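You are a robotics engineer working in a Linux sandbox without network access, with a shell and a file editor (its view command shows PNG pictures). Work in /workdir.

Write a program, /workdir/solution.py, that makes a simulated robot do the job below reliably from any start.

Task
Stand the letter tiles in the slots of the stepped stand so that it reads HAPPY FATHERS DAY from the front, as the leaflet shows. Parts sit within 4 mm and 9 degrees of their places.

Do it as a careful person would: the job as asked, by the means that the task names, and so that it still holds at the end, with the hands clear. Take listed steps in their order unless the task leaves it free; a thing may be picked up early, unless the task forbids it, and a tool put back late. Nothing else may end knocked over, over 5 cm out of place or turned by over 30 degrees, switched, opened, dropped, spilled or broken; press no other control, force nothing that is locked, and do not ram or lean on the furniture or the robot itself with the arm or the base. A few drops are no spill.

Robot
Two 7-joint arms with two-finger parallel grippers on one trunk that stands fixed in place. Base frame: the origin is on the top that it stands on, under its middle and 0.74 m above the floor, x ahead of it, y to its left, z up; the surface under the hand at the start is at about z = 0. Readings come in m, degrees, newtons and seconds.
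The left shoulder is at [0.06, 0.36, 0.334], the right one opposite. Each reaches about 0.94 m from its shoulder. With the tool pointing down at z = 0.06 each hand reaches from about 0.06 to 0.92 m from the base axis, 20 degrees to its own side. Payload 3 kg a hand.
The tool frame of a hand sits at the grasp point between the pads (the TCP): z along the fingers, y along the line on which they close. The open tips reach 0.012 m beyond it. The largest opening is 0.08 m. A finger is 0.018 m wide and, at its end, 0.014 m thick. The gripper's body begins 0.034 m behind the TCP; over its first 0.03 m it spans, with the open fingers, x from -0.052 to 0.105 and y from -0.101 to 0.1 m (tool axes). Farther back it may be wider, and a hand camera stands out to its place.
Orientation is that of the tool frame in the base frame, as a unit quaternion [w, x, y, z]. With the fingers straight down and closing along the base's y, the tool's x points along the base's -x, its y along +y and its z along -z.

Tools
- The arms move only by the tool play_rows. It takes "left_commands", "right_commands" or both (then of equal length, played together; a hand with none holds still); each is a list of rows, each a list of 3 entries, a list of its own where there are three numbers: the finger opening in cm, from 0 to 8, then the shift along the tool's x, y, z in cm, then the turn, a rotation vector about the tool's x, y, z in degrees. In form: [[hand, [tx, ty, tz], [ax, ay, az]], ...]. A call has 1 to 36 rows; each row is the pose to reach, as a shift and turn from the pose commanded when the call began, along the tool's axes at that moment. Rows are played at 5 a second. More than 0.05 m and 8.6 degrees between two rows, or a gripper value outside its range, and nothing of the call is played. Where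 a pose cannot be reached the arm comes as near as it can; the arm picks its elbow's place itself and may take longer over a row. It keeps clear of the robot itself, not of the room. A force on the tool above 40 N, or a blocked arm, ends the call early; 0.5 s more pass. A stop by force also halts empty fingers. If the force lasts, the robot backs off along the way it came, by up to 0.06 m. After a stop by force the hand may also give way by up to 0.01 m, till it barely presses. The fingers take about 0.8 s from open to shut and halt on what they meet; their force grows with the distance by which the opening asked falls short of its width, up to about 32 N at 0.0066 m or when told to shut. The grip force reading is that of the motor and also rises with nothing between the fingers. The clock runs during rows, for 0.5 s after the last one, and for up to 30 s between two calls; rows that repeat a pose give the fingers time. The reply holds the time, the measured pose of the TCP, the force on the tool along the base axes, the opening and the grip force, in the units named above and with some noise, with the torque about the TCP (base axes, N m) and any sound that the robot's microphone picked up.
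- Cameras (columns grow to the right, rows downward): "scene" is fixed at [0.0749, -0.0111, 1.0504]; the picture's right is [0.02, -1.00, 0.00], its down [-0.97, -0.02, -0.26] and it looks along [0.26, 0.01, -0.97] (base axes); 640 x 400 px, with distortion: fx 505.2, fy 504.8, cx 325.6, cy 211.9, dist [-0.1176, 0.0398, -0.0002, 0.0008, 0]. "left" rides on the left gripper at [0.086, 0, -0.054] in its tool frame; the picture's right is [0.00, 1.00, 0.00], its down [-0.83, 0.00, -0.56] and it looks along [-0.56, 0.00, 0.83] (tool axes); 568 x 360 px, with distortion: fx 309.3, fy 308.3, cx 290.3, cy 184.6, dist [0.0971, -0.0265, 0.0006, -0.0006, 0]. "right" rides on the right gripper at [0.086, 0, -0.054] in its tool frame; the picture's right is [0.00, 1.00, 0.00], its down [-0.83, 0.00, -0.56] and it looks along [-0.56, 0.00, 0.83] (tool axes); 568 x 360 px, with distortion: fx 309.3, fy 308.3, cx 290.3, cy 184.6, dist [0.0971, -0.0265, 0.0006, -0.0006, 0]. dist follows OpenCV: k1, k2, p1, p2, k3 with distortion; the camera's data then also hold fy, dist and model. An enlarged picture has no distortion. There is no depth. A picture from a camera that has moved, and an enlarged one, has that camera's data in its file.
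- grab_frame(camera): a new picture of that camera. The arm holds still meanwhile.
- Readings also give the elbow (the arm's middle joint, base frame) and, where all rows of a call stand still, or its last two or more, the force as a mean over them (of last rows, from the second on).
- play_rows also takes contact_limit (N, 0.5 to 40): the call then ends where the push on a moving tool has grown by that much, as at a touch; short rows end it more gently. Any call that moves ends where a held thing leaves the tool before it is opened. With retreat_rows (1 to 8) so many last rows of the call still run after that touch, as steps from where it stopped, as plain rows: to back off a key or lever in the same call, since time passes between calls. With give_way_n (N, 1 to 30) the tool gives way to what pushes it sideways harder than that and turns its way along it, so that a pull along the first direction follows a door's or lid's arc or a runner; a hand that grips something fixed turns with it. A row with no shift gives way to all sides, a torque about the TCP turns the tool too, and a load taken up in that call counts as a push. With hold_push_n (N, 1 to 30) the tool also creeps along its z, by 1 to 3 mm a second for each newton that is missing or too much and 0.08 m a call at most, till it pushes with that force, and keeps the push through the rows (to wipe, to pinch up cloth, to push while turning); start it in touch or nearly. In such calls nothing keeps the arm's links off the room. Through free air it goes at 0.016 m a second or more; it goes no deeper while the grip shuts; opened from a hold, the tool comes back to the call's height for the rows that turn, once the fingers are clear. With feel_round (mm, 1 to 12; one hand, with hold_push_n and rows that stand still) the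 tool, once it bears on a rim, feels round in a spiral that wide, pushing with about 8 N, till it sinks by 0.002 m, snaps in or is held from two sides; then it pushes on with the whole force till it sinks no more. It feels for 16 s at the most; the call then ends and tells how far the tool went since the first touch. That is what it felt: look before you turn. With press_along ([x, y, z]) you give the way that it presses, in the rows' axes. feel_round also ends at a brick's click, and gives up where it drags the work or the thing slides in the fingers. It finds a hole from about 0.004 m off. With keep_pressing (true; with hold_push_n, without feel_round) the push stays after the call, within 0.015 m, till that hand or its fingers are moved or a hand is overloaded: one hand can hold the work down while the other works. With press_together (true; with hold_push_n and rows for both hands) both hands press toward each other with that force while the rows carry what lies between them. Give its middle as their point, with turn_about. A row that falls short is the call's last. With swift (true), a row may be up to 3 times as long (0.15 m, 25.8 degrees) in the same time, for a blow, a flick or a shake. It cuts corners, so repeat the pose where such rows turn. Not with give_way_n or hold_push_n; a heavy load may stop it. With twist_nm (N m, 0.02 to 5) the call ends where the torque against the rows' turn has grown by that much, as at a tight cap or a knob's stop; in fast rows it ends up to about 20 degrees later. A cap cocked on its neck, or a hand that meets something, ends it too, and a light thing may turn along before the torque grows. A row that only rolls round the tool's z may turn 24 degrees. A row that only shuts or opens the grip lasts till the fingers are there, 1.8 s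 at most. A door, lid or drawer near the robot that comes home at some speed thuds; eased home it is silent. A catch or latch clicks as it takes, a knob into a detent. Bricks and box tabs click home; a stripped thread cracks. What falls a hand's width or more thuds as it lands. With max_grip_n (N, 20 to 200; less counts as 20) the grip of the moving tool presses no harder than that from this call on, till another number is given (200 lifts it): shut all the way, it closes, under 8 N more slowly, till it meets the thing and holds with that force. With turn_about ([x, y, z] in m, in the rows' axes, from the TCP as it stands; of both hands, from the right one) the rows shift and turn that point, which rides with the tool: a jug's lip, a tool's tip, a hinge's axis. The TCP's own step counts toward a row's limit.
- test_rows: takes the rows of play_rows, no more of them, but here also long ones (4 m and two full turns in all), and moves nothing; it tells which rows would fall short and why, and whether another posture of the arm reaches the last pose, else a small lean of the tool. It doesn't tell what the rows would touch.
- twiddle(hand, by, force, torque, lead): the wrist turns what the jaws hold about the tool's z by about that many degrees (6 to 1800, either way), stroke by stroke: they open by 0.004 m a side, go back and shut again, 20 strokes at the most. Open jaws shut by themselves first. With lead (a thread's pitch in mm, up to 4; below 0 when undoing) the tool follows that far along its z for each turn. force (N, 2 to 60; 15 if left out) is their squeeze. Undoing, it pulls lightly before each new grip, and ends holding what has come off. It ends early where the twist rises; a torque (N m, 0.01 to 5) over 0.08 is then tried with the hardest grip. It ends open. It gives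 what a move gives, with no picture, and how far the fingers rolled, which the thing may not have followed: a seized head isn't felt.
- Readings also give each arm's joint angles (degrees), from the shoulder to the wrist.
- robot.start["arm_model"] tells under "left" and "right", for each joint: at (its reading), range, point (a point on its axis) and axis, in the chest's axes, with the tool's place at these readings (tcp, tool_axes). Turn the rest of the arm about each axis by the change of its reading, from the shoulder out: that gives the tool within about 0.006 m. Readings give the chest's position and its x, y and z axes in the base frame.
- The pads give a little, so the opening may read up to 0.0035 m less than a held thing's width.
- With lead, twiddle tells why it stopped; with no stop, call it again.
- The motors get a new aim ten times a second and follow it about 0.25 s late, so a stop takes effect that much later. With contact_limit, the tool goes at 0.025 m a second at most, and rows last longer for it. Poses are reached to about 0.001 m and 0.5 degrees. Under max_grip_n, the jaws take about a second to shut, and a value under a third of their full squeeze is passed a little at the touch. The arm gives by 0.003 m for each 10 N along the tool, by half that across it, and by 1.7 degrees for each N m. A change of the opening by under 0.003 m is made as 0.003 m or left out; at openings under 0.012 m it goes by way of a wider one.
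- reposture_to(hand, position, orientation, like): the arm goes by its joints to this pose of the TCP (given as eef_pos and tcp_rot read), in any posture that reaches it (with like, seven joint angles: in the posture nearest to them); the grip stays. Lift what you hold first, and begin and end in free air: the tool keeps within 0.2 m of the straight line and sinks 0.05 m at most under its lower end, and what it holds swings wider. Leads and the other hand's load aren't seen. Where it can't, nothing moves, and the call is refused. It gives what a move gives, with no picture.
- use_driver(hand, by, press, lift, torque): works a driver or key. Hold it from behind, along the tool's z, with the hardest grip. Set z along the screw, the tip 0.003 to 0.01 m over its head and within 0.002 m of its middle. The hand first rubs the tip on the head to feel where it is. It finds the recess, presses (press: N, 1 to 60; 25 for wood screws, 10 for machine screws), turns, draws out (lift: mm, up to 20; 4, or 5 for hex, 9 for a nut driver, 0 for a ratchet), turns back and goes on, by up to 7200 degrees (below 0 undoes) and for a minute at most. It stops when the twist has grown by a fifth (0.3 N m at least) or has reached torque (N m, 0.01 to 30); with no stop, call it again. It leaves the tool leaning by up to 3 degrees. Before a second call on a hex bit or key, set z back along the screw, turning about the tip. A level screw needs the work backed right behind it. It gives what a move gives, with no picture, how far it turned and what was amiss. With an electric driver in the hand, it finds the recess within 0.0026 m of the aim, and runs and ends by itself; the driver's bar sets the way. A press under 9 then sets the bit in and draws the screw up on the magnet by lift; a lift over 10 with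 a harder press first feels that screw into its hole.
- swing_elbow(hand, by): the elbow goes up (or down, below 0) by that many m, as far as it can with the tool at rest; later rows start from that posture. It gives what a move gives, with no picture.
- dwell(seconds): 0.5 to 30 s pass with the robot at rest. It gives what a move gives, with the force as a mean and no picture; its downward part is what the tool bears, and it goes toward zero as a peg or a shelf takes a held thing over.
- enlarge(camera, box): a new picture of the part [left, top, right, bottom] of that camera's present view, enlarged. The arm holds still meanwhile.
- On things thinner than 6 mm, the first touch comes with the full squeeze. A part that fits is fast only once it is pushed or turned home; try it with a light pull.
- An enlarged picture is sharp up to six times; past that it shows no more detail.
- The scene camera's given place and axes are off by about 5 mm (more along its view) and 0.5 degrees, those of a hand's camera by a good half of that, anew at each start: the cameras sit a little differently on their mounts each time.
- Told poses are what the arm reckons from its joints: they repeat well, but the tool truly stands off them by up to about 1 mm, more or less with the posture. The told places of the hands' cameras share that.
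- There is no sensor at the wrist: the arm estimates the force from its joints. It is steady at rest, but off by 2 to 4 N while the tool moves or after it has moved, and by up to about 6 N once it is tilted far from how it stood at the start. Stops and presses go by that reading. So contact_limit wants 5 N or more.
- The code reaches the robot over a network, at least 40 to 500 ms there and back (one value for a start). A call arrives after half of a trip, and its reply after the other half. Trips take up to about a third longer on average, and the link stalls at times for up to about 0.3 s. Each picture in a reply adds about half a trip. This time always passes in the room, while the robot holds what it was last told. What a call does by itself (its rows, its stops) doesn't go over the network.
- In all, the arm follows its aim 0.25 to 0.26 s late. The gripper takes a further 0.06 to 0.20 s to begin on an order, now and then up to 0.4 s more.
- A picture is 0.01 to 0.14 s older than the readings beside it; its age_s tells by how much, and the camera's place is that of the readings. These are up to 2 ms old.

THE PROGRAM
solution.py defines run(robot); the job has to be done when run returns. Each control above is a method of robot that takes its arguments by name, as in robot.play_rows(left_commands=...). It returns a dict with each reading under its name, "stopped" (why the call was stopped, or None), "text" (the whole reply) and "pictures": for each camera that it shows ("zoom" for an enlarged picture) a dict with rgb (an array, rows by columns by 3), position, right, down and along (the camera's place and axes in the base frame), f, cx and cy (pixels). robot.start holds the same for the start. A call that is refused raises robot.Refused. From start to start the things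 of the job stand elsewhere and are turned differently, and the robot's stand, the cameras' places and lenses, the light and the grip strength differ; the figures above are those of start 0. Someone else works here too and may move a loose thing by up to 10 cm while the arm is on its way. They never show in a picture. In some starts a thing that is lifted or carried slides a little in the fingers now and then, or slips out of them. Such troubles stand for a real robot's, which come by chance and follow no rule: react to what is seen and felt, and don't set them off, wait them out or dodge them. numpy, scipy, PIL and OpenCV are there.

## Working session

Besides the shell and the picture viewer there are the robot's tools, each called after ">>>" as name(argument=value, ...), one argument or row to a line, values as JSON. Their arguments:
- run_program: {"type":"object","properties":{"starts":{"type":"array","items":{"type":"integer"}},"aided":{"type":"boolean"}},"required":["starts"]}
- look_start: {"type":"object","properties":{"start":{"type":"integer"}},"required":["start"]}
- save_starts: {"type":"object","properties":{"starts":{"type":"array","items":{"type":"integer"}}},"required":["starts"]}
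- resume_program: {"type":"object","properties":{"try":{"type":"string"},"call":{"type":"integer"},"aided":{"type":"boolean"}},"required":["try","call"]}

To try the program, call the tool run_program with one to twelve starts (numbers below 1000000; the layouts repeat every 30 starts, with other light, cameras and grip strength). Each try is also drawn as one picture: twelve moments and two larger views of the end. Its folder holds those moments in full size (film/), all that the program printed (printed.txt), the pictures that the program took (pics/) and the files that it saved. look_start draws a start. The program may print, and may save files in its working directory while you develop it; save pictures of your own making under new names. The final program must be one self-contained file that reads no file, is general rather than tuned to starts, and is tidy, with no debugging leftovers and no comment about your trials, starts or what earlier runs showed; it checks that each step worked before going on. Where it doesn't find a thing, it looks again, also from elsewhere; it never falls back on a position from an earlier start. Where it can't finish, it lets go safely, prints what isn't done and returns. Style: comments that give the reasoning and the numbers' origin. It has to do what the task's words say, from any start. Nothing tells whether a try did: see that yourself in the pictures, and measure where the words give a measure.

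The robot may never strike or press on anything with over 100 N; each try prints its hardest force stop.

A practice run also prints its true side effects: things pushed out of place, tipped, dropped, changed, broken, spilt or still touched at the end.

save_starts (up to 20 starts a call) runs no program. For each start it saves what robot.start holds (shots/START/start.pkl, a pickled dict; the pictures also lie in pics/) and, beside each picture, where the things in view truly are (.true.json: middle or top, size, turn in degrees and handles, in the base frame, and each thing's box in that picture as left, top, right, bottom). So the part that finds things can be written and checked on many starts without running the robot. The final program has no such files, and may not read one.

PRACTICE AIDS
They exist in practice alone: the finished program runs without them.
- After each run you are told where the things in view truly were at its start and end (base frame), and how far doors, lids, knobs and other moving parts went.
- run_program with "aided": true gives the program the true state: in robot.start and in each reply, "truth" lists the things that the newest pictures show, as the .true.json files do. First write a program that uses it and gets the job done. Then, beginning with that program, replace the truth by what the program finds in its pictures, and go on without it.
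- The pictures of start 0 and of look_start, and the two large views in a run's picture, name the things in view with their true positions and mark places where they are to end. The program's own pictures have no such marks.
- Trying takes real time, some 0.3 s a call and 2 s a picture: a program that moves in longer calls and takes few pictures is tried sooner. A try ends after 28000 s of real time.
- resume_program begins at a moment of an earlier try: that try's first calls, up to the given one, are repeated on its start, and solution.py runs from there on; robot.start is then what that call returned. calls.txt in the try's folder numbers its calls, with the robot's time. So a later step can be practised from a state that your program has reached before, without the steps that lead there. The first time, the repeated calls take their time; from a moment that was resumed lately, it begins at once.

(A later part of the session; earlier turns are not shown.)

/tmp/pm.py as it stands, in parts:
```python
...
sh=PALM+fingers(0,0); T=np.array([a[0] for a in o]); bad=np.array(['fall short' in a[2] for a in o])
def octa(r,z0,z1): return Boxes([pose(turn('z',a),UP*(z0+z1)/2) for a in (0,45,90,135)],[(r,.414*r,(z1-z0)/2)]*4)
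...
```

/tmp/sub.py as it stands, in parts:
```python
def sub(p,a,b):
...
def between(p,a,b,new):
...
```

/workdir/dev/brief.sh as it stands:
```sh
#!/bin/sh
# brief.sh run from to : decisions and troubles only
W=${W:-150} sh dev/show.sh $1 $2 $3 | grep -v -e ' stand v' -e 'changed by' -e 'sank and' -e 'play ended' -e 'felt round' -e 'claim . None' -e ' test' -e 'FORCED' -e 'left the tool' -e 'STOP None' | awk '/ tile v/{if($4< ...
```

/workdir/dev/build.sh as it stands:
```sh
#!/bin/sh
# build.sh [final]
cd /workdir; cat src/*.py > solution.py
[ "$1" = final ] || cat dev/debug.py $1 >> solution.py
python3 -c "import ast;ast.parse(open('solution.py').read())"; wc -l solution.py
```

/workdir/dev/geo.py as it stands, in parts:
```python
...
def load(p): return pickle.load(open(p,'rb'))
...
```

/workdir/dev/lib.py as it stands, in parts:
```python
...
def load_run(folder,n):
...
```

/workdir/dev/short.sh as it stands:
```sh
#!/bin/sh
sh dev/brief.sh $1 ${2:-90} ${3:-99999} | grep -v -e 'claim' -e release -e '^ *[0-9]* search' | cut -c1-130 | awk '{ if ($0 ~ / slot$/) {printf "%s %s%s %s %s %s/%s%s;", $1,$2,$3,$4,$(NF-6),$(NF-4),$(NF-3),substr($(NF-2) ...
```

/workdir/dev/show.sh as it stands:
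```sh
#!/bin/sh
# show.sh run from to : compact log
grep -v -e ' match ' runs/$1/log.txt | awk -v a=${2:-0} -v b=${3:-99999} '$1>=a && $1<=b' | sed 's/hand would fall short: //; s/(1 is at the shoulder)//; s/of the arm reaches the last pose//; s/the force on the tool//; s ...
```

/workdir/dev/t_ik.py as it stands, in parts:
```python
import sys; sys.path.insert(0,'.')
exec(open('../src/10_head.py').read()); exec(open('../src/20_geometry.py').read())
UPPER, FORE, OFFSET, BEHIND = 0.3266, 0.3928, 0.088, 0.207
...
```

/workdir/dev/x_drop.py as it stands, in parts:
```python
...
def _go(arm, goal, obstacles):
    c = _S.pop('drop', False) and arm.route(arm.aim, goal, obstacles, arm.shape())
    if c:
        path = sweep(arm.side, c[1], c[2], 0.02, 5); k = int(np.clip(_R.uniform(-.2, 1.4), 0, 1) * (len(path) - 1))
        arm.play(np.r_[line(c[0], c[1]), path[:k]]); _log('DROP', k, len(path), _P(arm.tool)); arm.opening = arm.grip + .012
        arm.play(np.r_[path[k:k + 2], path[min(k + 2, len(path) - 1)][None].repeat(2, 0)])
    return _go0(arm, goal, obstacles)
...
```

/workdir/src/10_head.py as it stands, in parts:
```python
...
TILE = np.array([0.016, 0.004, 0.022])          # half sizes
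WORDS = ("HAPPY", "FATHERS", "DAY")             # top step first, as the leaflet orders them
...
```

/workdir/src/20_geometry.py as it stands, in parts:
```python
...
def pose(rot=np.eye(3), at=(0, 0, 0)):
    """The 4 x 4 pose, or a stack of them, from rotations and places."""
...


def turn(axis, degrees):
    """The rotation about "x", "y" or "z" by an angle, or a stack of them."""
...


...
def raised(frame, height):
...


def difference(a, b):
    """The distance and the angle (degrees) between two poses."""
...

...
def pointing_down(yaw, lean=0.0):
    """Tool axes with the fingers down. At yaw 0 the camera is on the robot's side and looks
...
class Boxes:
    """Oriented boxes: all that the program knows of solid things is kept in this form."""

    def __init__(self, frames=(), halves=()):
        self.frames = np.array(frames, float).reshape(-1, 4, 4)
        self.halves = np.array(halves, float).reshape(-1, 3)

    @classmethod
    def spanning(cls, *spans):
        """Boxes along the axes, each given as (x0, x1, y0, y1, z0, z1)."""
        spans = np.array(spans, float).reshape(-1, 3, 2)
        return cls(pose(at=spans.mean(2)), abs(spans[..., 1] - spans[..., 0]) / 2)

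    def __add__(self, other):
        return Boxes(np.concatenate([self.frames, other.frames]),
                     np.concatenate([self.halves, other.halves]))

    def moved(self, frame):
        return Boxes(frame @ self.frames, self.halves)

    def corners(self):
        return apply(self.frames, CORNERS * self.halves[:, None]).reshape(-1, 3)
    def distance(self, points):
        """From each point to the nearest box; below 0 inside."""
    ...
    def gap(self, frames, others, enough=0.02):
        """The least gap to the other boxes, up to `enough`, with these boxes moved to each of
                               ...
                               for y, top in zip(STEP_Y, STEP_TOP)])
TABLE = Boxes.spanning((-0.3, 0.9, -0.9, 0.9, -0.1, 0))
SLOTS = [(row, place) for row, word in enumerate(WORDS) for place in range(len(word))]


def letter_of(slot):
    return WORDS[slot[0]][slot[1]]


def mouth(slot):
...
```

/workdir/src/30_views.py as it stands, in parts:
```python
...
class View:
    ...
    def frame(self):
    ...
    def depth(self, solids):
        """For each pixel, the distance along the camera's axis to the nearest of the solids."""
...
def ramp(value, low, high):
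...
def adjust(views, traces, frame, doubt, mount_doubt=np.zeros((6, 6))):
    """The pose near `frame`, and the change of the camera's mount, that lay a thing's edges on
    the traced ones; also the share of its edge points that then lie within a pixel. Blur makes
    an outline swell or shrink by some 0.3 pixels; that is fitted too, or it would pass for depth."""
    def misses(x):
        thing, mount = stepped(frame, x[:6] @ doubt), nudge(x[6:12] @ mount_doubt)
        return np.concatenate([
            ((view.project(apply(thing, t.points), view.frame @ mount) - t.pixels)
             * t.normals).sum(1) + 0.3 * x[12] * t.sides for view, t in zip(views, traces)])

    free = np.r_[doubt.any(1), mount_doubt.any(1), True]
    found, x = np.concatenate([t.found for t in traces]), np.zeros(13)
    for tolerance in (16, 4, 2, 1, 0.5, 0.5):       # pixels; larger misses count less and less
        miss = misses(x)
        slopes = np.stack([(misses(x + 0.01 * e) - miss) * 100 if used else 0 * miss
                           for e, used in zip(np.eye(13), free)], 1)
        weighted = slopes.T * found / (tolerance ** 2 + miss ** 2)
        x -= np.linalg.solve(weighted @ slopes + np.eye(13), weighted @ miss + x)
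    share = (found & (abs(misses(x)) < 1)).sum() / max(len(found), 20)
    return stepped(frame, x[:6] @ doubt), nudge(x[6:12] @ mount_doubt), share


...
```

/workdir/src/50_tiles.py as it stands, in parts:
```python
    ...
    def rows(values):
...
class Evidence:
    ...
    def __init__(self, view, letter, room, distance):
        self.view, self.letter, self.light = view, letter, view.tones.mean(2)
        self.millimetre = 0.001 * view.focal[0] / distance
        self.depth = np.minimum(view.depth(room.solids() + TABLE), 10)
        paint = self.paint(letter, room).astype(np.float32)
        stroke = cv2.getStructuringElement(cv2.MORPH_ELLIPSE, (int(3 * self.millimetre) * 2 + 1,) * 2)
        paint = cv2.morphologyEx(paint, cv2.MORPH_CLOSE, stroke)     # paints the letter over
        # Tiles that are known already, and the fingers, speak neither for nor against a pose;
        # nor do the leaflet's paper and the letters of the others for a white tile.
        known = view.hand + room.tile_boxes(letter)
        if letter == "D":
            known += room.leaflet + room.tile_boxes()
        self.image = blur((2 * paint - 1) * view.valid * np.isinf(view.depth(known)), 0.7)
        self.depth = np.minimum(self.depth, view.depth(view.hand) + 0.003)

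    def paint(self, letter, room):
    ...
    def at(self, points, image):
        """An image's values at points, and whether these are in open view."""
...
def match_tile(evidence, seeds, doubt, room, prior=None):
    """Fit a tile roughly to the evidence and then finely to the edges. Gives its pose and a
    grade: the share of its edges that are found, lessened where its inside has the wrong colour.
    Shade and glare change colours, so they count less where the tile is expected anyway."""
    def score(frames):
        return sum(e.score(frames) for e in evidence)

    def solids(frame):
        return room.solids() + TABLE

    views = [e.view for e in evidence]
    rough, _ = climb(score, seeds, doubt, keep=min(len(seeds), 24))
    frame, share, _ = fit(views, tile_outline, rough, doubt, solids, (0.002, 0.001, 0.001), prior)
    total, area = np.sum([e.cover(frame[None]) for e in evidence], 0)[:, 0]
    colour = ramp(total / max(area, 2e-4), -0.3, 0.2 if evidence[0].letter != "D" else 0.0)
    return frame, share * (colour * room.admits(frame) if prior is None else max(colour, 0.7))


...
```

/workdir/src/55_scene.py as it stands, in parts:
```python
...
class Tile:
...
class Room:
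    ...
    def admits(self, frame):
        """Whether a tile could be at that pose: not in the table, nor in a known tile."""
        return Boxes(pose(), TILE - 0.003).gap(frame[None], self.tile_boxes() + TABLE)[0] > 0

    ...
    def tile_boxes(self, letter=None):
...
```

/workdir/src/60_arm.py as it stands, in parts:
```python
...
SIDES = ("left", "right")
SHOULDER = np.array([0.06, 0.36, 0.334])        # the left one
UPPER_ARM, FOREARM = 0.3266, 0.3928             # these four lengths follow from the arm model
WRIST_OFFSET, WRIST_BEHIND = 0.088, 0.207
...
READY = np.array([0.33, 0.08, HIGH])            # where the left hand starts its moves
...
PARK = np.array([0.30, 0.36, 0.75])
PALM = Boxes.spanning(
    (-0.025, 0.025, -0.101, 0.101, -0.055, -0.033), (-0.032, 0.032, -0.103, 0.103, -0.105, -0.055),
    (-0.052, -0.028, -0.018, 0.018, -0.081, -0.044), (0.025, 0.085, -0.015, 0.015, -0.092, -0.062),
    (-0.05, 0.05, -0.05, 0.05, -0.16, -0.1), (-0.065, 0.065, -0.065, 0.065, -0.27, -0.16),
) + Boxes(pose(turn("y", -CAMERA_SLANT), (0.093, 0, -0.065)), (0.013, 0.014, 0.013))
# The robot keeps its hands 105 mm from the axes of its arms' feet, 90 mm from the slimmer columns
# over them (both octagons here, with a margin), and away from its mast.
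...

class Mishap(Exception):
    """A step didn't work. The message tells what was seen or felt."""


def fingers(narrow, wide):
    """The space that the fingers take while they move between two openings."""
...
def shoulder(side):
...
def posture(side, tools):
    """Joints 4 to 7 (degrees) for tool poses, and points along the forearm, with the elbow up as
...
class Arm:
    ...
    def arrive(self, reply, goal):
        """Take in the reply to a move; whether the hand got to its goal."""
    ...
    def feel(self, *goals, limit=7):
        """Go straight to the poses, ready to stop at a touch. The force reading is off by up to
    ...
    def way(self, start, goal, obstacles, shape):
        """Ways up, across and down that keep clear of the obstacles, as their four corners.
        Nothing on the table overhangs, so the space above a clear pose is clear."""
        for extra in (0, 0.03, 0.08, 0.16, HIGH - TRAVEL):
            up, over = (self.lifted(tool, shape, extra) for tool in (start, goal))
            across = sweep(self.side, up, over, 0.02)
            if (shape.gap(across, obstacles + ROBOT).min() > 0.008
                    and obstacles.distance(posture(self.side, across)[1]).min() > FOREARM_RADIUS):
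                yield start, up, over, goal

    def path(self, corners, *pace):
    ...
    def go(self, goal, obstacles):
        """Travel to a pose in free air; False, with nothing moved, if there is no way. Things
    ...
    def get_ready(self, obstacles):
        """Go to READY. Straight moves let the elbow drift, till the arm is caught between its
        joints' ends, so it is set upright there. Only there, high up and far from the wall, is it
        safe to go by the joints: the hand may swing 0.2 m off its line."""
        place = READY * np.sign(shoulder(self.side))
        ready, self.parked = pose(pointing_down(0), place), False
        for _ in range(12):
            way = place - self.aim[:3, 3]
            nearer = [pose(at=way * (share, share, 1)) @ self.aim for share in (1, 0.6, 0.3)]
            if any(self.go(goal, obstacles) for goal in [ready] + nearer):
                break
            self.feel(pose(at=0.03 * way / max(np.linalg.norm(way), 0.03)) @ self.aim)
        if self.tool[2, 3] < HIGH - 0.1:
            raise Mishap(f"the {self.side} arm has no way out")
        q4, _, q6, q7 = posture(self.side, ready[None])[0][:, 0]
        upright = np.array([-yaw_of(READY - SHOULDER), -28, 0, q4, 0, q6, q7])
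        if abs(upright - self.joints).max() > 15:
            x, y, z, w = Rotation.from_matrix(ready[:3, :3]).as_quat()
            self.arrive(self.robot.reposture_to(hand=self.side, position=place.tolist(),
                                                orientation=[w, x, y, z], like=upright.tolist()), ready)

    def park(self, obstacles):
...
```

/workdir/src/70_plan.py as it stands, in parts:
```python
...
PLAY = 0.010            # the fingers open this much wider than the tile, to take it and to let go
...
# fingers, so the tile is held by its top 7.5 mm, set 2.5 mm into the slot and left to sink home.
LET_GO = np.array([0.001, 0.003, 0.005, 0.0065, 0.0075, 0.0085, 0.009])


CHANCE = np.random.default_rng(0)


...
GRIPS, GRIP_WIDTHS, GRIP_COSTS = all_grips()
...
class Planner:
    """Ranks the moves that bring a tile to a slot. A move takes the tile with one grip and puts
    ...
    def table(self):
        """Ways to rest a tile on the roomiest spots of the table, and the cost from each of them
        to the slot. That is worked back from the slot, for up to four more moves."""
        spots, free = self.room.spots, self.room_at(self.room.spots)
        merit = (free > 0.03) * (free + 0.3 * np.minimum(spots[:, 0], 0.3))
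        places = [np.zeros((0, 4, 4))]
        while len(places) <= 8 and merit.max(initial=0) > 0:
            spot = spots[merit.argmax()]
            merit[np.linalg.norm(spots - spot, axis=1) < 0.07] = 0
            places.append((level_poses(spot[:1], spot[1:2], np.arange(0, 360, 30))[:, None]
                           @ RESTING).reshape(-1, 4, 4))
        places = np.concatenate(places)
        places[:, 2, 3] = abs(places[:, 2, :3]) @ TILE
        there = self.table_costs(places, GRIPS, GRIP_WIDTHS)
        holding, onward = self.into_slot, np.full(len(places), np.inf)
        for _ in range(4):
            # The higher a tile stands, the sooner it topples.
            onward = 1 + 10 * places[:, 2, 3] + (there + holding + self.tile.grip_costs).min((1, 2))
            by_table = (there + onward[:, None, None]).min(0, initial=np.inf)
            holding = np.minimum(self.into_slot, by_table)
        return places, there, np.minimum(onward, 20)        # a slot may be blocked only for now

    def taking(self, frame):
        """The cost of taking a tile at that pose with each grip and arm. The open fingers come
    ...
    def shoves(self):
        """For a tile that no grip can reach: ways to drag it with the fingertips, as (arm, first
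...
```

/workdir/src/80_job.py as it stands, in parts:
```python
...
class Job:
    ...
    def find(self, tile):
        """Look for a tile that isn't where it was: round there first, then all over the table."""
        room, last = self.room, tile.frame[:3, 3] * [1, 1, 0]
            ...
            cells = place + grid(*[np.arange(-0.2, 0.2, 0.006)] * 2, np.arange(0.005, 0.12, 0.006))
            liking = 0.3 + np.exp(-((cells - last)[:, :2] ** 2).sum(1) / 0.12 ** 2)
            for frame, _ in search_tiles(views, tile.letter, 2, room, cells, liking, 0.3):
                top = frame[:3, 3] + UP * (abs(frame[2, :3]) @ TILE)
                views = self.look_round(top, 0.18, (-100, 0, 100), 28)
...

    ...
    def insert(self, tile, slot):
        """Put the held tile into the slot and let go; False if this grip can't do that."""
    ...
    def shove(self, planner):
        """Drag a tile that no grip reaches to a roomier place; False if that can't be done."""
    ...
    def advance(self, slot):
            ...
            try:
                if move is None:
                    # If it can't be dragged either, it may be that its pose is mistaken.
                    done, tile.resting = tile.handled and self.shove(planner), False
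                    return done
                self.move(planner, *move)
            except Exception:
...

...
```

View /tmp/a.png

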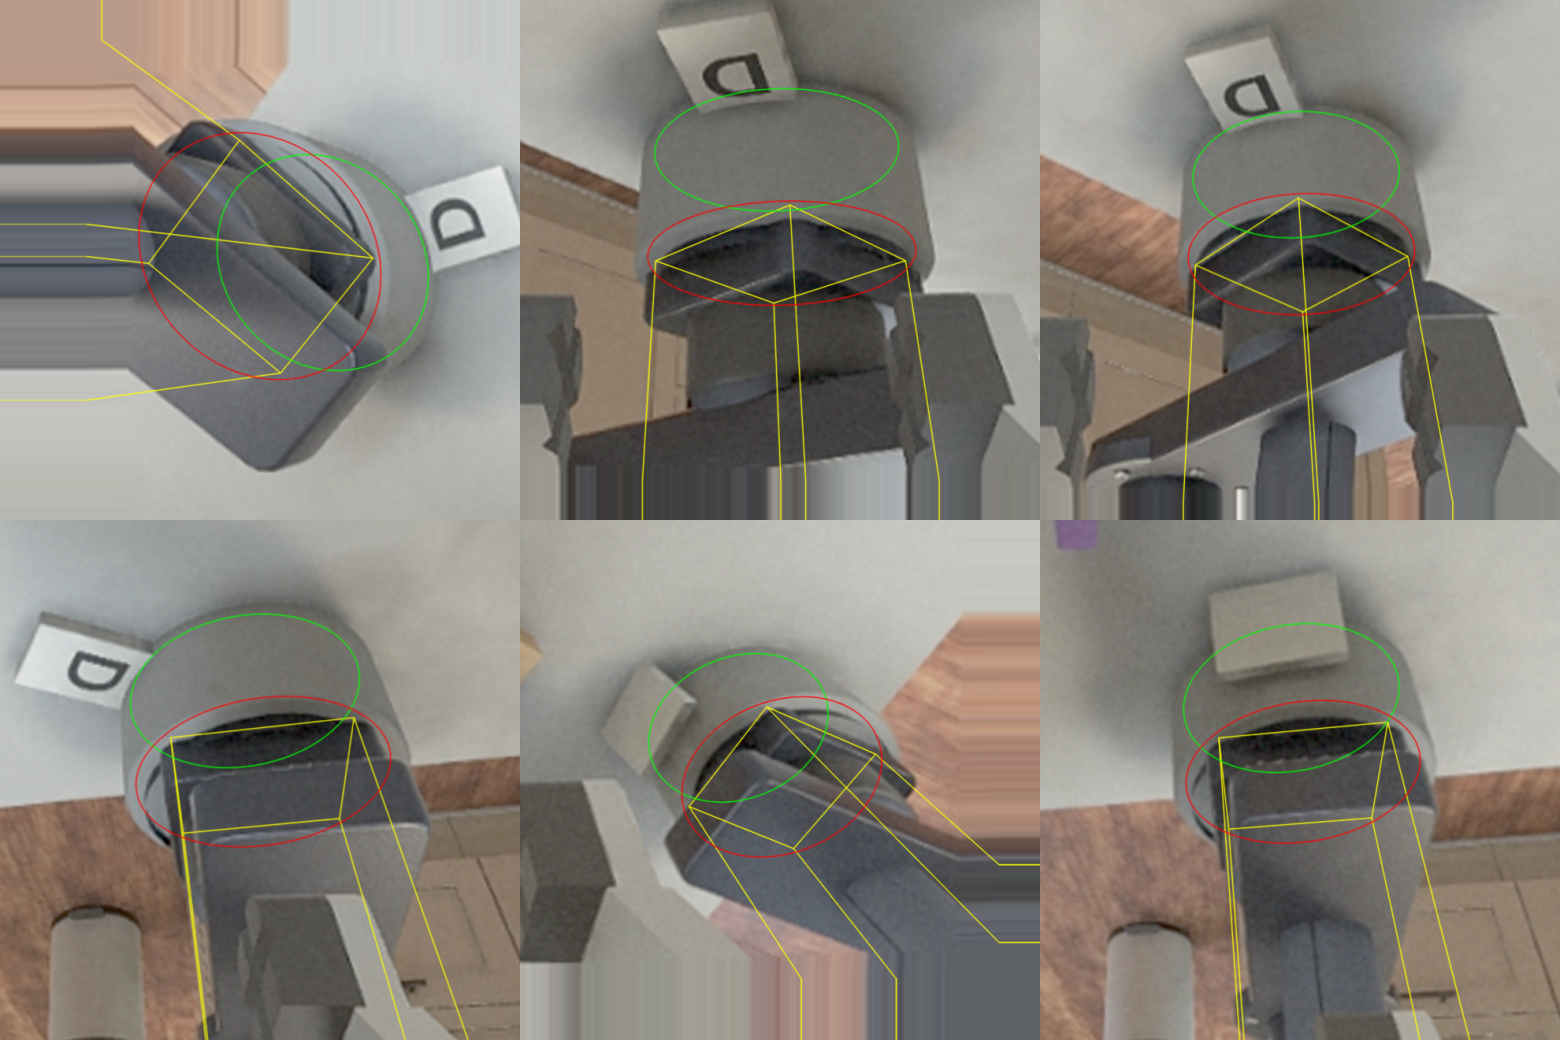

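```bash
cd /workdir && cat >> /tmp/pm.py <<'E'
body=np.array(["robot's body" in a[2] for a in o])
for nm,B in (('a',octa(.052,0,.045)+Boxes.spanning((-.1,.045,-.037,.037,0,1))),('b',octa(.052,0,.045)+Boxes.spanning((-.1,.05,-.04,.04,0,1))),('old',Boxes.spanning((-.1,.06,-.06,.06,0,1)))):
    g=sh.gap(T,B,.1); print(nm,[(int(lo*1000),'%d/%d'%(body[k].sum(),k.sum())) for lo in np.arange(-.02,.04,.005) for k in [(g>=lo)&(g<lo+.005)]])
D=[]
for F in sorted(glob.glob('runs/02[34]_*')):
    p=None
    for l in open(F+'/log.txt'):
        m=re.search(r'DROP \d+ \d+ \[(.*?)\]',l)
        if m: p=np.array(m[1].split(),float)
        m=re.search(r'FOUND . \[(.*?)\]',l)
        if m and p is not None: D.append(np.linalg.norm((np.array(m[1].split(),float)-p)[:2])); p=None
print(np.sort(D).round().astype(int))
E
python3 /tmp/pm.py | tail -6
```

```text
sq [(-10, '0/0'), (-5, '0/0'), (0, '46/69'), (4, '37/68'), (10, '19/50'), (15, '13/41'), (19, '14/41'), (25, '7/38'), (30, '2/27'), (34, '5/26'), (40, '4/17'), (45, '2/14'), (49, '2/12'), (55, '2/10'), (60, '0/6'), (65, '0/1')]
a [(-20, '32/54'), (-15, '23/47'), (-9, '21/61'), (-4, '10/41'), (0, '6/46'), (5, '7/44'), (10, '2/28'), (15, '2/24'), (20, '1/17'), (25, '0/19'), (30, '0/13'), (35, '0/8')]
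b [(-20, '22/46'), (-15, '21/58'), (-9, '15/48'), (-4, '4/47'), (0, '8/43'), (5, '3/29'), (10, '1/22'), (15, '2/16'), (20, '1/18'), (25, '0/17'), (30, '0/9'), (35, '0/4')]
old [(-20, '10/32'), (-15, '3/34'), (-9, '2/37'), (-4, '2/25'), (0, '1/17'), (5, '0/20'), (10, '0/9'), (15, '0/8'), (20, '1/7'), (25, '0/0'), (30, '0/1'), (35, '0/0')]
[  0   1   1   1   2   3  11  13  13  14  15  17  17  24  30  35  37  38  38  38  39  44  45  50  51  51  60  69  86  87  92  95 109 111 111 113 115 118 120 121 125 126 127 139 140 149 152 158 182
 221 351]
```

```bash
cd /workdir && cat > /tmp/e2.py <<'E'
import sys; sys.path.insert(0,'/tmp')
from sub import *
T='50_tiles.py'; J='80_job.py'; P='70_plan.py'; S='55_scene.py'; A='60_arm.py'; G='20_geometry.py'
between(A,'# The robot keeps its hands 105 mm','class Mishap','')
sub(G,'''    def __add__(self, other):''','''    @classmethod
    def post(cls, x, y, radius, height):
        """An upright cylinder, taken as an octagon."""
        return cls(pose(turn("z", np.arange(0, 180, 45)), (x, y, height / 2)),
                   [(radius, 0.414 * radius, height / 2)] * 4)

    def __add__(self, other):''')
sub(G,'''TABLE = Boxes.spanning((-0.3, 0.9, -0.9, 0.9, -0.1, 0))
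''','''TABLE = Boxes.spanning((-0.3, 0.9, -0.9, 0.9, -0.1, 0))
SHOULDER = np.array([0.06, 0.36, 0.334])        # the left one
MAST = Boxes.post(0, 0, 0.052, 0.045) + Boxes.spanning((-0.1, 0.045, -0.037, 0.037, 0, 1.0))
# The robot keeps its hands 105 mm from the axes of its arms' feet, and 90 mm from the slimmer
# columns over them.
ROBOT = sum((Boxes.post(SHOULDER[0], side * SHOULDER[1], *size)
             for side in (-1, 1) for size in ((0.11, 0.2), (0.095, 0.42))), MAST)
''')
sub(A,'''SHOULDER = np.array([0.06, 0.36, 0.334])        # the left one
''','')
sub(S,'''        """Whether a tile could be at that pose: not in the table, nor in a known tile."""
        return Boxes(pose(), TILE - 0.003).gap(frame[None], self.tile_boxes() + TABLE)[0] > 0''','''        """Whether a tile could be at that pose: not in the table, the robot or a known tile."""
        return (Boxes(pose(), TILE - 0.003).gap(frame[None], self.tile_boxes() + TABLE)[0] > 0
                and ROBOT.distance(frame[:3, 3]) > 0)''')
sub(J,'''            liking = 0.3 + np.exp(-((cells - last)[:, :2] ** 2).sum(1) / 0.12 ** 2)
''','''            liking = 0.3 + np.exp(-((cells - last)[:, :2] ** 2).sum(1) / 0.12 ** 2)
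            liking *= ROBOT.distance(cells) > 0
''')
sub(P,'''            # The higher a tile stands, the sooner it topples.
            onward = 1 + 10 * places[:, 2, 3] + (there + holding + self.tile.grip_costs).min((1, 2))
''','''            onward = 1 + risk + (there + holding + self.tile.grip_costs).min((1, 2))
''')
sub(P,'''        holding, onward = self.into_slot, np.full(len(places), np.inf)
''','''        # The higher a tile stands, the sooner it topples. One that falls may roll 0.2 m, and at
        # the robot's feet it is hard to get at.
        risk = 10 * places[:, 2, 3] + ramp(places[:, 0, 3], 0.26, 0.16)
        holding = self.into_slot
''')
E
cat /tmp/sub.py; python3 /tmp/e2.py; grep -n -B3 -A3 'class Mishap' src/60_arm.py
cat > dev/mk_resume.py <<'E'
"""mk_resume.py RUN VIEWNO : dev/x_resume.py that starts from the room as it was known at that view"""
import sys,pickle,base64,glob
F='/workdir/runs/'+sys.argv[1]; n=int(sys.argv[2]); d=pickle.load(open(f'{F}/v{n:03d}.pkl','rb')); cams={}
for k in range(n,0,-1):
    e=pickle.load(open(f'{F}/v{k:03d}.pkl','rb')); cams.setdefault(e['side'],(e['mount'],e['cast']))
    if len(cams)==2: break
open('/workdir/dev/x_resume.py','w').write('''
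import base64
def _survey(j):
    s, cams, side = _pk.loads(base64.b64decode(%r)); r = j.room
    r.stand = s['stand']; r.racks = Boxes(*s['racks']); r.leaflet = Boxes(*s['leaflet']); r.spots = s['spots']; r.unseen = Boxes(*s['unseen'])
    for t in s['tiles']:
        k = Tile(t['letter'], t['frame']); k.__dict__.update(t); r.tiles.append(k)
    for a in j.arms:
        a.camera.mount, a.camera.cast = cams[a.side]; a.parked = a.side != side; a.opening = round(a.width, 3)
        if a.side == side: j.arm = a
Job.survey = _survey
''' % base64.b64encode(pickle.dumps((d['room'],cams,d['side']))))
E
python3 dev/mk_resume.py 024_start138 158; sh dev/build.sh dev/x_resume.py; head -3 runs/024_start138/calls.txt; grep -n ' 23[3-5][0-9]\.' runs/024_start138/calls.txt | cut -c1-100 | head -30
```

```text
def sub(p,a,b):
    p='/workdir/src/'+p; s=open(p).read(); assert s.count(a)==1,(p,s.count(a),a); open(p,'w').write(s.replace(a,b))
def between(p,a,b,new):
    p='/workdir/src/'+p; s=open(p).read(); i=s.index(a); j=s.index(b,i) if b else len(s); open(p,'w').write(s[:i]+new+s[j:])
18-    (-0.052, -0.028, -0.018, 0.018, -0.081, -0.044), (0.025, 0.085, -0.015, 0.015, -0.092, -0.062),
19-    (-0.05, 0.05, -0.05, 0.05, -0.16, -0.1), (-0.065, 0.065, -0.065, 0.065, -0.27, -0.16),
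20-) + Boxes(pose(turn("y", -CAMERA_SLANT), (0.093, 0, -0.065)), (0.013, 0.014, 0.013))
21:class Mishap(Exception):
22-    """A step didn't work. The message tells what was seen or felt."""
23-
24-
1976 solution.py
1 0.2 s test_rows
2 2.2 s play_rows
3 3.6 s reposture_to
1017:1017 2331.2 s play_rows
1018:1018 2333.2 s play_rows
1019:1019 2333.5 s test_rows
1020:1020 2336.3 s play_rows
1021:1021 2338.0 s play_rows
1022:1022 2339.0 s play_rows
1023:1023 2339.3 s test_rows
1024:1024 2343.6 s play_rows
1025:1025 2343.8 s grab_frame
1026:1026 2346.9 s test_rows
1027:1027 2349.5 s play_rows
1028:1028 2349.8 s grab_frame
1029:1029 2350.3 s test_rows
1030:1030 2355.2 s play_rows
1031:1031 2356.2 s play_rows
1032:1032 2356.6 s grab_frame
```

```bash
cd /workdir && python3 - <<'E'
import sys; sys.path.insert(0,'/tmp')
from sub import *
sub('60_arm.py','(0.013, 0.014, 0.013))\nclass Mishap','(0.013, 0.014, 0.013))\n\n\nclass Mishap')
E
sh dev/build.sh dev/x_resume.py
```

```text
1978 solution.py
```

>>> resume_program(
  try="024_start138",
  call=1025,
  aided=true,
)

```text
start 138: the program ran to its end; ended at 3640 s after 627 calls; force stops 0; side effects: none; picture: runs/026_start138/film.png
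truly, at the start (base frame, m): letter stand middle [0.326, 0.014, 0.039], turned -96.0 degrees; letter tile middle [0.25, 0.218, 0.027], turned -90.0 degrees; letter tile middle [0.335, -0.301, 0.027], turned -90.0 degrees; letter tile middle [0.42, 0.311, 0.027], turned -90.0 degrees; letter tile middle [0.25, -0.27, 0.027], turned -90.0 degrees; letter tile middle [0.25, 0.28, 0.027], turned -90.0 degrees; letter tile middle [0.25, -0.208, 0.027], turned -90.0 degrees; letter tile middle [0.335, 0.218, 0.027], turned -90.0 degrees; letter tile middle [0.335, -0.239, 0.027], turned -90.0 degrees; letter tile middle [0.335, 0.28, 0.027], turned -90.0 degrees; letter tile middle [0.42, -0.239, 0.027], turned -90.0 degrees; letter tile middle [0.335, 0.342, 0.027], turned -90.0 degrees; letter tile middle [0.25, -0.332, 0.027], turned -90.0 degrees; letter tile middle [0.42, 0.249, 0.027], turned -90.0 degrees; letter tile middle [0.25, 0.342, 0.027], turned -90.0 degrees; letter tile middle [0.42, -0.301, 0.027], turned -90.0 degrees
truly, at the end (base frame, m): letter stand middle [0.325, 0.013, 0.039], turned -96.0 degrees; letter tile middle [0.317, 0.014, 0.061], turned -96.0 degrees; letter tile middle [0.326, 0.093, 0.061], turned -96.0 degrees; letter tile middle [0.358, -0.03, 0.089], turned -96.0 degrees; letter tile middle [0.363, 0.009, 0.089], turned -96.0 degrees; letter tile middle [0.354, -0.07, 0.089], turned -96.0 degrees; letter tile middle [0.331, 0.133, 0.061], turned -96.0 degrees; letter tile middle [0.271, 0.019, 0.033], turned -96.0 degrees; letter tile middle [0.322, 0.053, 0.061], turned -96.0 degrees; letter tile middle [0.372, 0.089, 0.089], turned -96.0 degrees; letter tile middle [0.313, -0.026, 0.061], turned -96.0 degrees; letter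 tile middle [0.309, -0.066, 0.061], turned -97.0 degrees; letter tile middle [0.304, -0.105, 0.061], turned -96.0 degrees; letter tile middle [0.034, 0.06, 0.004], turned 150.0 degrees; letter tile middle [0.368, 0.049, 0.089], turned -96.0 degrees; letter tile middle [0.267, -0.021, 0.033], turned -97.0 degrees
Not in place: D of DAY
clock 3640 cpu 279 pics 51
```

```bash
cd /workdir; sh dev/show.sh 026_start138 0 2700 | grep -v -e ' stand v' | cut -c1-200 | head -50
```

```text
 2359 search D ['0.86 [35. 59. 4.]', '0.43 [ 87. 175. 126.]']
 2412 search D ['0.80 [35. 59. 4.]']
 2412 FOUND D [35. 59. 4.] z[-5. -9. -0.] y[ 0. 0. -10.] True err [ 1. -1. -0.] tilt 90/90
 2412 claim D None True
 2412 CHOOSE none (2, 0) [35. 59. 4.] z[-5. -9. -0.] y[ 0. 0. -10.]
 2412 MAKE_WAY None
 2532 SHOVE False [35. 59. 4.] z[-5. -9. -0.] y[ 0. 0. -10.]
 2533 test: right row 8 (row 8: the arm would meet the robot's body; short by 0.076 m and 0.0 degrees; no clear posture reaches the last pos
 2550 search D ['0.94 [36. 60. 4.]', '0.34 [-15. -76. 22.]']
 2621 search D ['0.80 [35. 59. 4.]']
 2621 FOUND D [35. 59. 4.] z[-5. -9. -0.] y[ -0. -0. -10.] True err [ 1. -1. 0.] tilt 90/90
 2621 claim D None True
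 2621 CHOOSE none (2, 0) [35. 59. 4.] z[-5. -9. -0.] y[ -0. -0. -10.]
 2621 MAKE_WAY None
```

```bash
cd /workdir && cat > /tmp/s1.py <<'E'
exec(open('/workdir/dev/lib.py').read())
F='runs/026_start138'
v,r=load_run(F,6); t=[t for t in r.tiles if t.letter=='D'][0]; print(t.frame[:3,3],t.resting)
t.resting=True; pl=Planner(r,t,(2,0)); t0=time.time(); print('taking',np.isfinite(pl.taking(t.frame)).sum(0)); sh=pl.shoves(); print(len(sh),time.time()-t0)
class A(Arm):
    def __init__(s,side): s.side=side
shape=PALM+fingers(0,PLAY)
for side,a,b in sh[:12]:
    arm=A(SIDES[side]); ready=pose(pointing_down(0),READY*np.sign(shoulder(arm.side)))
    print(side,(a[:3,3]*1000).round(),(a[:3,2]).round(1),((b-a)[:3,3]*1000).round(),'gap',shape.gap(np.array([a,raised(a,.12)]),ROBOT).round(4),len(list(arm.way(ready,a,pl.obstacles,shape))),len(list(arm.way(a,b,pl.obstacles,shape))), posture(arm.side,a[None])[0].ravel().round())
E
python3 /tmp/s1.py; ls runs/026_start138/v00*
```

```text
[0.205 0.067 0.147] False
taking [162 154]
128 7.6393537521362305
1 [208.  79. 183.] [-0.1  0.2 -1. ] [-45.   0.   0.] gap [0.02 0.02] 5 5 [149.  17.  26.  43.]
1 [208.  79. 183.] [-0.1  0.2 -1. ] [-42. -17.   0.] gap [0.02 0.02] 5 5 [149.  17.  26.  43.]
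0 [203.  74. 186.] [-0.2  0.4 -0.9] [-45.   0.   0.] gap [0.02 0.02] 5 5 [152.   2.  63. -65.]
1 [208.  79. 183.] [-0.1  0.2 -1. ] [-32.  32.   0.] gap [0.02 0.02] 5 5 [149.  17.  26.  43.]
0 [203.  74. 186.] [-0.2  0.4 -0.9] [-42. -17.   0.] gap [0.02 0.02] 5 5 [152.   2.  63. -65.]
1 [208.  79. 183.] [-0.1  0.2 -1. ] [-42.  17.   0.] gap [0.02 0.02] 5 5 [149.  17.  26.  43.]
0 [203.  74. 186.] [-0.2  0.4 -0.9] [-32.  32.   0.] gap [0.02 0.02] 5 5 [152.   2.  63. -65.]
0 [203.  74. 186.] [-0.2  0.4 -0.9] [-42.  17.   0.] gap [0.02 0.02] 5 5 [152.   2.  63. -65.]
1 [207.  55. 183.] [-0.1 -0.2 -1. ] [-70.   0.   0.] gap [0.02 0.02] 5 5 [140.   0.  50.  71.]
1 [208.  79. 183.] [-0.1  0.2 -1. ] [-23.  10.   0.] gap [0.02 0.02] 5 5 [149.  17.  26.  43.]
1 [208.  79. 183.] [-0.1  0.2 -1. ] [-49. -49.   0.] gap [0.02 0.02] 5 0 [149.  17.  26.  43.]
1 [208.  79. 183.] [-0.1  0.2 -1. ] [-25.   0.   0.] gap [0.02 0.02] 5 5 [149.  17.  26.  43.]
runs/026_start138/v001.pkl
runs/026_start138/v002.pkl
runs/026_start138/v002_fit.pkl
runs/026_start138/v003.pkl
runs/026_start138/v003_fit.pkl
runs/026_start138/v004.pkl
runs/026_start138/v004_fit.pkl
runs/026_start138/v005.pkl
runs/026_start138/v006.pkl
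runs/026_start138/v007.pkl
runs/026_start138/v008.pkl
runs/026_start138/v009.pkl
runs/026_start138/v009_fit.pkl
```

```bash
cd /workdir && sed -i 's/load_run(F,6)/load_run(F,9)/' /tmp/s1.py && python3 /tmp/s1.py
```

```text
[0.035 0.059 0.004] False
taking [0 0]
54 2.8891491889953613
1 [32. 67. 27.] [-0.4 -0.3 -0.9] [49. 49.  0.] gap [0.003 0.004] 0 5 [133.  34.  46. -37.]
1 [42. 77. 26.] [-0.6  0.1 -0.8] [27. 65.  0.] gap [0.002 0.002] 0 4 [ 138.   76.   39. -181.]
1 [32. 67. 27.] [-0.4 -0.3 -0.9] [65. 27.  0.] gap [0.003 0.004] 0 5 [133.  34.  46. -37.]
0 [42. 77. 26.] [-0.6  0.1 -0.8] [27. 65.  0.] gap [0.002 0.002] 0 4 [ 159.   68.   39. -149.]
1 [32. 67. 27.] [-0.4 -0.3 -0.9] [ 0. 45.  0.] gap [0.003 0.004] 0 0 [133.  34.  46. -37.]
1 [32. 67. 27.] [-0.4 -0.3 -0.9] [70.  0.  0.] gap [0.003 0.004] 0 5 [133.  34.  46. -37.]
1 [32. 67. 27.] [-0.4 -0.3 -0.9] [32. 32.  0.] gap [0.003 0.004] 0 5 [133.  34.  46. -37.]
0 [42. 77. 26.] [-0.6  0.1 -0.8] [49. 49.  0.] gap [0.002 0.002] 0 5 [ 159.   68.   39. -149.]
1 [32. 67. 27.] [-0.4 -0.3 -0.9] [18. 18.  0.] gap [0.003 0.004] 0 5 [133.  34.  46. -37.]
0 [42. 77. 26.] [-0.6  0.1 -0.8] [65. 27.  0.] gap [0.002 0.002] 0 5 [ 159.   68.   39. -149.]
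1 [32. 67. 27.] [-0.4 -0.3 -0.9] [17. 42.  0.] gap [0.003 0.004] 0 3 [133.  34.  46. -37.]
1 [35. 74. 26.] [-0.5 -0.2 -0.8] [-17.  42.   0.] gap [0.003 0.003] 0 5 [ 131.   46.   49. -181.]
```

```bash
cd /workdir && python3 - <<'E'
import sys; sys.path.insert(0,'/tmp')
from sub import *
sub('60_arm.py','''            if (shape.gap(across, obstacles + ROBOT).min() > 0.008
''','''            if (shape.gap(across, obstacles).min() > 0.008 and shape.gap(across, ROBOT).min() > 0
''')
E
python3 /tmp/s1.py | head -8; sh dev/build.sh dev/x_resume.py
```

```text
[0.035 0.059 0.004] False
taking [0 0]
54 2.8528125286102295
1 [32. 67. 27.] [-0.4 -0.3 -0.9] [49. 49.  0.] gap [0.003 0.004] 5 5 [133.  34.  46. -37.]
1 [42. 77. 26.] [-0.6  0.1 -0.8] [27. 65.  0.] gap [0.002 0.002] 5 5 [ 138.   76.   39. -181.]
1 [32. 67. 27.] [-0.4 -0.3 -0.9] [65. 27.  0.] gap [0.003 0.004] 5 5 [133.  34.  46. -37.]
0 [42. 77. 26.] [-0.6  0.1 -0.8] [27. 65.  0.] gap [0.002 0.002] 0 5 [ 159.   68.   39. -149.]
1 [32. 67. 27.] [-0.4 -0.3 -0.9] [ 0. 45.  0.] gap [0.003 0.004] 5 5 [133.  34.  46. -37.]
1978 solution.py
```

>>> resume_program(
  try="024_start138",
  call=1025,
  aided=true,
)

```text
start 138: the program ran to its end; ended at 3015 s after 273 calls; force stops 0; side effects: none; picture: runs/027_start138/film.png
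truly, at the start (base frame, m): letter stand middle [0.326, 0.014, 0.039], turned -96.0 degrees; letter tile middle [0.25, 0.218, 0.027], turned -90.0 degrees; letter tile middle [0.335, -0.301, 0.027], turned -90.0 degrees; letter tile middle [0.42, 0.311, 0.027], turned -90.0 degrees; letter tile middle [0.25, -0.27, 0.027], turned -90.0 degrees; letter tile middle [0.25, 0.28, 0.027], turned -90.0 degrees; letter tile middle [0.25, -0.208, 0.027], turned -90.0 degrees; letter tile middle [0.335, 0.218, 0.027], turned -90.0 degrees; letter tile middle [0.335, -0.239, 0.027], turned -90.0 degrees; letter tile middle [0.335, 0.28, 0.027], turned -90.0 degrees; letter tile middle [0.42, -0.239, 0.027], turned -90.0 degrees; letter tile middle [0.335, 0.342, 0.027], turned -90.0 degrees; letter tile middle [0.25, -0.332, 0.027], turned -90.0 degrees; letter tile middle [0.42, 0.249, 0.027], turned -90.0 degrees; letter tile middle [0.25, 0.342, 0.027], turned -90.0 degrees; letter tile middle [0.42, -0.301, 0.027], turned -90.0 degrees
truly, at the end (base frame, m): letter stand middle [0.325, 0.013, 0.039], turned -96.0 degrees; letter tile middle [0.317, 0.014, 0.061], turned -96.0 degrees; letter tile middle [0.326, 0.093, 0.061], turned -96.0 degrees; letter tile middle [0.358, -0.03, 0.089], turned -96.0 degrees; letter tile middle [0.363, 0.009, 0.089], turned -96.0 degrees; letter tile middle [0.354, -0.07, 0.089], turned -96.0 degrees; letter tile middle [0.331, 0.133, 0.061], turned -96.0 degrees; letter tile middle [0.271, 0.019, 0.033], turned -96.0 degrees; letter tile middle [0.322, 0.053, 0.061], turned -96.0 degrees; letter tile middle [0.372, 0.089, 0.089], turned -96.0 degrees; letter tile middle [0.313, -0.026, 0.061], turned -96.0 degrees; letter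 tile middle [0.309, -0.066, 0.061], turned -97.0 degrees; letter tile middle [0.304, -0.105, 0.061], turned -96.0 degrees; letter tile middle [0.276, 0.06, 0.033], turned -97.0 degrees; letter tile middle [0.368, 0.049, 0.089], turned -96.0 degrees; letter tile middle [0.268, -0.021, 0.033], turned -96.0 degrees
DAY, letter 1: the tile left the fingers
The stand reads HAPPY FATHERS DAY
clock 3015 cpu 136 pics 41
```

```bash
cd /workdir
awk 'length>100 {print FILENAME":"FNR": "$0}' src/*.py; grep -h "isn't where it was" runs/0[12]*/printed.txt | wc -l; grep -l "isn't where it was" runs/0[12]*/printed.txt
```

```text
src/10_head.py:36: SHEET = (0.21, 0.297, 28.0)                     # the leaflet (A3): half width, height, degrees of lean
src/30_views.py:188:     an outline swell or shrink by some 0.3 pixels; that is fitted too, or it would pass for depth."""
src/40_room.py:131:         free = view.valid * cv2.erode(np.isinf(view.depth(known + view.hand)) * 1.0, np.ones((7, 7)))
src/40_room.py:140:             step = np.clip((paper - table)[..., 0], -0.1, 0.25) * (paper[..., 1] * table[..., 1] > 0.99)
src/50_tiles.py:100:         stroke = cv2.getStructuringElement(cv2.MORPH_ELLIPSE, (int(3 * self.millimetre) * 2 + 1,) * 2)
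src/55_scene.py:78:         frames = [tile.frame for tile in self.tiles if tile.resting and letter in (None, tile.letter)]
src/60_arm.py:14: # Its place out of the other's way. An arm that points ahead turns its shoulder's slim side to the rack.
src/60_arm.py:122:         self.tool = pose(Rotation.from_quat([x, y, z, w]).as_matrix(), reply[f"{self.side}_eef_pos"])
src/60_arm.py:138:             rows.append([100 * self.opening, (100 * step[:3]).tolist(), np.degrees(turned).tolist()])
src/60_arm.py:256:                                                 orientation=[w, x, y, z], like=upright.tolist()), ready)
src/60_arm.py:260:         self.parked = self.go(pose(pointing_down(0), PARK * np.sign(shoulder(self.side))), obstacles)
src/70_plan.py:120:             costs[some[shape.gap(raised(frame @ GRIPS[some], height), Boxes(frame, TILE)) < 0.001]] = np.inf
src/70_plan.py:131:             for place, grip, side in zip(*np.unravel_index(np.argsort(costs, None)[:300], costs.shape)):
src/80_job.py:111:         for along, yaw, slant in ((0.1, -45, 20), (-0.1, -45, 20), (-0.08, 45, 35), (0.08, 135, 15)):
src/80_job.py:273:         apart = {other: difference(other.frame, tile.frame)[0] for other in room.tiles if other.slot}
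src/80_job.py:443:                 arm.feel(raised(arm.aim, -arm.shape().moved(arm.aim).corners()[:, 2].min()), limit=6)
src/80_job.py:551:     print("Not in place: " + ", ".join(missing) if missing else "The stand reads " + " ".join(WORDS))
11
runs/012_start0/printed.txt
runs/018_start37/printed.txt
runs/018_start42/printed.txt
runs/023_start135/printed.txt
```

```bash
cd /workdir && cat > /tmp/e3.py <<'E'
import sys; sys.path.insert(0,'/tmp')
from sub import *
H='10_head.py'; V='30_views.py'; R='40_room.py'; T='50_tiles.py'; J='80_job.py'; P='70_plan.py'; S='55_scene.py'; A='60_arm.py'; G='20_geometry.py'
sub(H,'SHEET = (0.21, 0.297, 28.0)                     # the leaflet (A3): half width, height, degrees of lean','SHEET = (0.21, 0.297, 28.0)                     # the A3 leaflet: half width, height, lean (degrees)')
sub(V,'''the traced ones; also the share of its edge points that then lie within a pixel. Blur makes
    an outline swell or shrink by some 0.3 pixels; that is fitted too, or it would pass for depth."""''','''the traced ones; also the share of its edge points that then lie within a pixel. Blur makes
    an outline swell or shrink by some 0.3 pixels; unless fitted too, that would pass for depth."""''')
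sub(R,'''        free = view.valid * cv2.erode(np.isinf(view.depth(known + view.hand)) * 1.0, np.ones((7, 7)))
''','''        free = cv2.erode(np.isinf(view.depth(known + view.hand)) * 1.0, np.ones((7, 7)))
        free *= view.valid
''')
sub(R,'''            step = np.clip((paper - table)[..., 0], -0.1, 0.25) * (paper[..., 1] * table[..., 1] > 0.99)
''','''            in_view = paper[..., 1] * table[..., 1] > 0.99
            step = np.clip((paper - table)[..., 0], -0.1, 0.25) * in_view
''')
sub(T,'''        paint = self.paint(letter, room).astype(np.float32)
        stroke = cv2.getStructuringElement(cv2.MORPH_ELLIPSE, (int(3 * self.millimetre) * 2 + 1,) * 2)
''','''        paint, width = self.paint(letter, room).astype(np.float32), int(3 * self.millimetre) * 2 + 1
        stroke = cv2.getStructuringElement(cv2.MORPH_ELLIPSE, (width, width))
''')
sub(T,'''    Shade and glare change colours, so they count less where the tile is expected anyway."""''','''    Shade and glare change colours, so they count less where the tile is expected anyway; for
    the white tile it is enough that they don't speak against it."""''')
sub(S,'''        frames = [tile.frame for tile in self.tiles if tile.resting and letter in (None, tile.letter)]
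''','''        frames = [tile.frame for tile in self.tiles
                  if tile.resting and letter in (None, tile.letter)]
''')
sub(A,'''# Its place out of the other's way. An arm that points ahead turns its shoulder's slim side to the rack.
''','''# Its place out of the other's way. Pointing ahead, the shoulder turns its slim side to the rack.
''')
sub(A,'''        self.tool = pose(Rotation.from_quat([x, y, z, w]).as_matrix(), reply[f"{self.side}_eef_pos"])
''','''        self.tool = pose(Rotation.from_quat([x, y, z, w]).as_matrix(),
                         reply[f"{self.side}_eef_pos"])
''')
sub(A,'''            rows.append([100 * self.opening, (100 * step[:3]).tolist(), np.degrees(turned).tolist()])
''','''            rows.append([100 * self.opening, (100 * step[:3]).tolist(),
                         np.degrees(turned).tolist()])
''')
sub(A,'''            self.arrive(self.robot.reposture_to(hand=self.side, position=place.tolist(),
                                                orientation=[w, x, y, z], like=upright.tolist()), ready)
''','''            reply = self.robot.reposture_to(hand=self.side, position=place.tolist(),
                                            orientation=[w, x, y, z], like=upright.tolist())
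            self.arrive(reply, ready)
''')
sub(A,'''        self.parked = self.go(pose(pointing_down(0), PARK * np.sign(shoulder(self.side))), obstacles)
''','''        place = PARK * np.sign(shoulder(self.side))
        self.parked = self.go(pose(pointing_down(0), place), obstacles)
''')
sub(P,'''            costs[some[shape.gap(raised(frame @ GRIPS[some], height), Boxes(frame, TILE)) < 0.001]] = np.inf
''','''            gap = shape.gap(raised(frame @ GRIPS[some], height), Boxes(frame, TILE))
            costs[some[gap < 0.001]] = np.inf
''')
sub(P,'''            for place, grip, side in zip(*np.unravel_index(np.argsort(costs, None)[:300], costs.shape)):
''','''            cheapest = np.unravel_index(np.argsort(costs, None)[:300], costs.shape)
            for place, grip, side in zip(*cheapest):
''')
sub(P,'''0.0085, 0.009])


CHANCE = np.random.default_rng(0)
''','''0.0085, 0.009])
CHANCE = np.random.default_rng(0)
''')
sub(J,'''        for along, yaw, slant in ((0.1, -45, 20), (-0.1, -45, 20), (-0.08, 45, 35), (0.08, 135, 15)):
''','''        shots = (0.1, -45, 20), (-0.1, -45, 20), (-0.08, 45, 35), (0.08, 135, 15)
        for along, yaw, slant in shots:
''')
sub(J,'''        apart = {other: difference(other.frame, tile.frame)[0] for other in room.tiles if other.slot}
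''','''        apart = {other: difference(other.frame, tile.frame)[0]
                 for other in room.tiles if other.slot}
''')
sub(J,'''                arm.feel(raised(arm.aim, -arm.shape().moved(arm.aim).corners()[:, 2].min()), limit=6)
''','''                lowest = arm.shape().moved(arm.aim).corners()[:, 2].min()
                arm.feel(raised(arm.aim, -lowest), limit=6)
''')
sub(J,'''    print("Not in place: " + ", ".join(missing) if missing else "The stand reads " + " ".join(WORDS))
''','''    if missing:
        print("Not in place:", ", ".join(missing))
    else:
        print("The stand reads", *WORDS)
''')
sub(J,'''                if move is None:
                    # If it can't be dragged either, it may be that its pose is mistaken.
                    done, tile.resting = tile.handled and self.shove(planner), False
                    return done
''','''                if move is None:
                    dragged = tile.handled and self.shove(planner)
                    tile.resting = False    # if it can't even be dragged, its pose may be mistaken
                    return dragged
''')
E
python3 /tmp/e3.py; awk 'length>100 {print FILENAME":"FNR": "$0}' src/*.py; sed -i 's/_R.uniform(-.2, 1.4)/_R.uniform(-.1, 1.25)/' dev/x_drop.py; sh dev/build.sh dev/x_drop.py; grep -B3 -A6 "isn't where" runs/018_start42/log.txt | cut -c1-130 | grep -v match | head -20
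```

```text
2001 solution.py
   737   claim T None True
   737 CHOOSE (1, 2) T [359. -87.   4.] z[ 9. -5.  0.] y[  0.  -0. -10.] read right x lean 30 blind g101 slot
   760   tile v69 0.06 [0.3 0.  0. ] [-0.   0.2 -0. ]
   760 MISHAP the T isn't where it was
   769   stand v70 0.98 [-1.3 -0.1  0. ] [0.  0.  0.1]
--
   818   claim T None True
   818 CHOOSE (1, 2) T [360. -86.   4.] z[ 9. -5. -0.] y[ -0.   0. -10.] read right x lean 30 blind g101 slot
   841   tile v76 0.05 [0.3 0.  0.2] [0.  0.1 0. ]
   841 MISHAP the T isn't where it was
   850   stand v77 0.97 [-1.3  0.1  0. ] [0.  0.  0.1]
--
   902   claim T None True
   902 CHOOSE (1, 2) T [359. -86.   4.] z[ 9. -5. -0.] y[ -0.   0. -10.] read right x lean 30 blind g101 slot
   926   tile v83 0.07 [ 0.2  0.  -0.4] [0.  0.2 0. ]
   926 MISHAP the T isn't where it was
   935   stand v84 0.97 [-0.6 -0.   0. ] [0. 0. 0.]
--
   986   claim T None True
   986 CHOOSE (1, 2) T [359. -86.   4.] z[ 9. -5. -0.] y[ -0.   0. -10.] read right x lean 30 blind g101 slot
```

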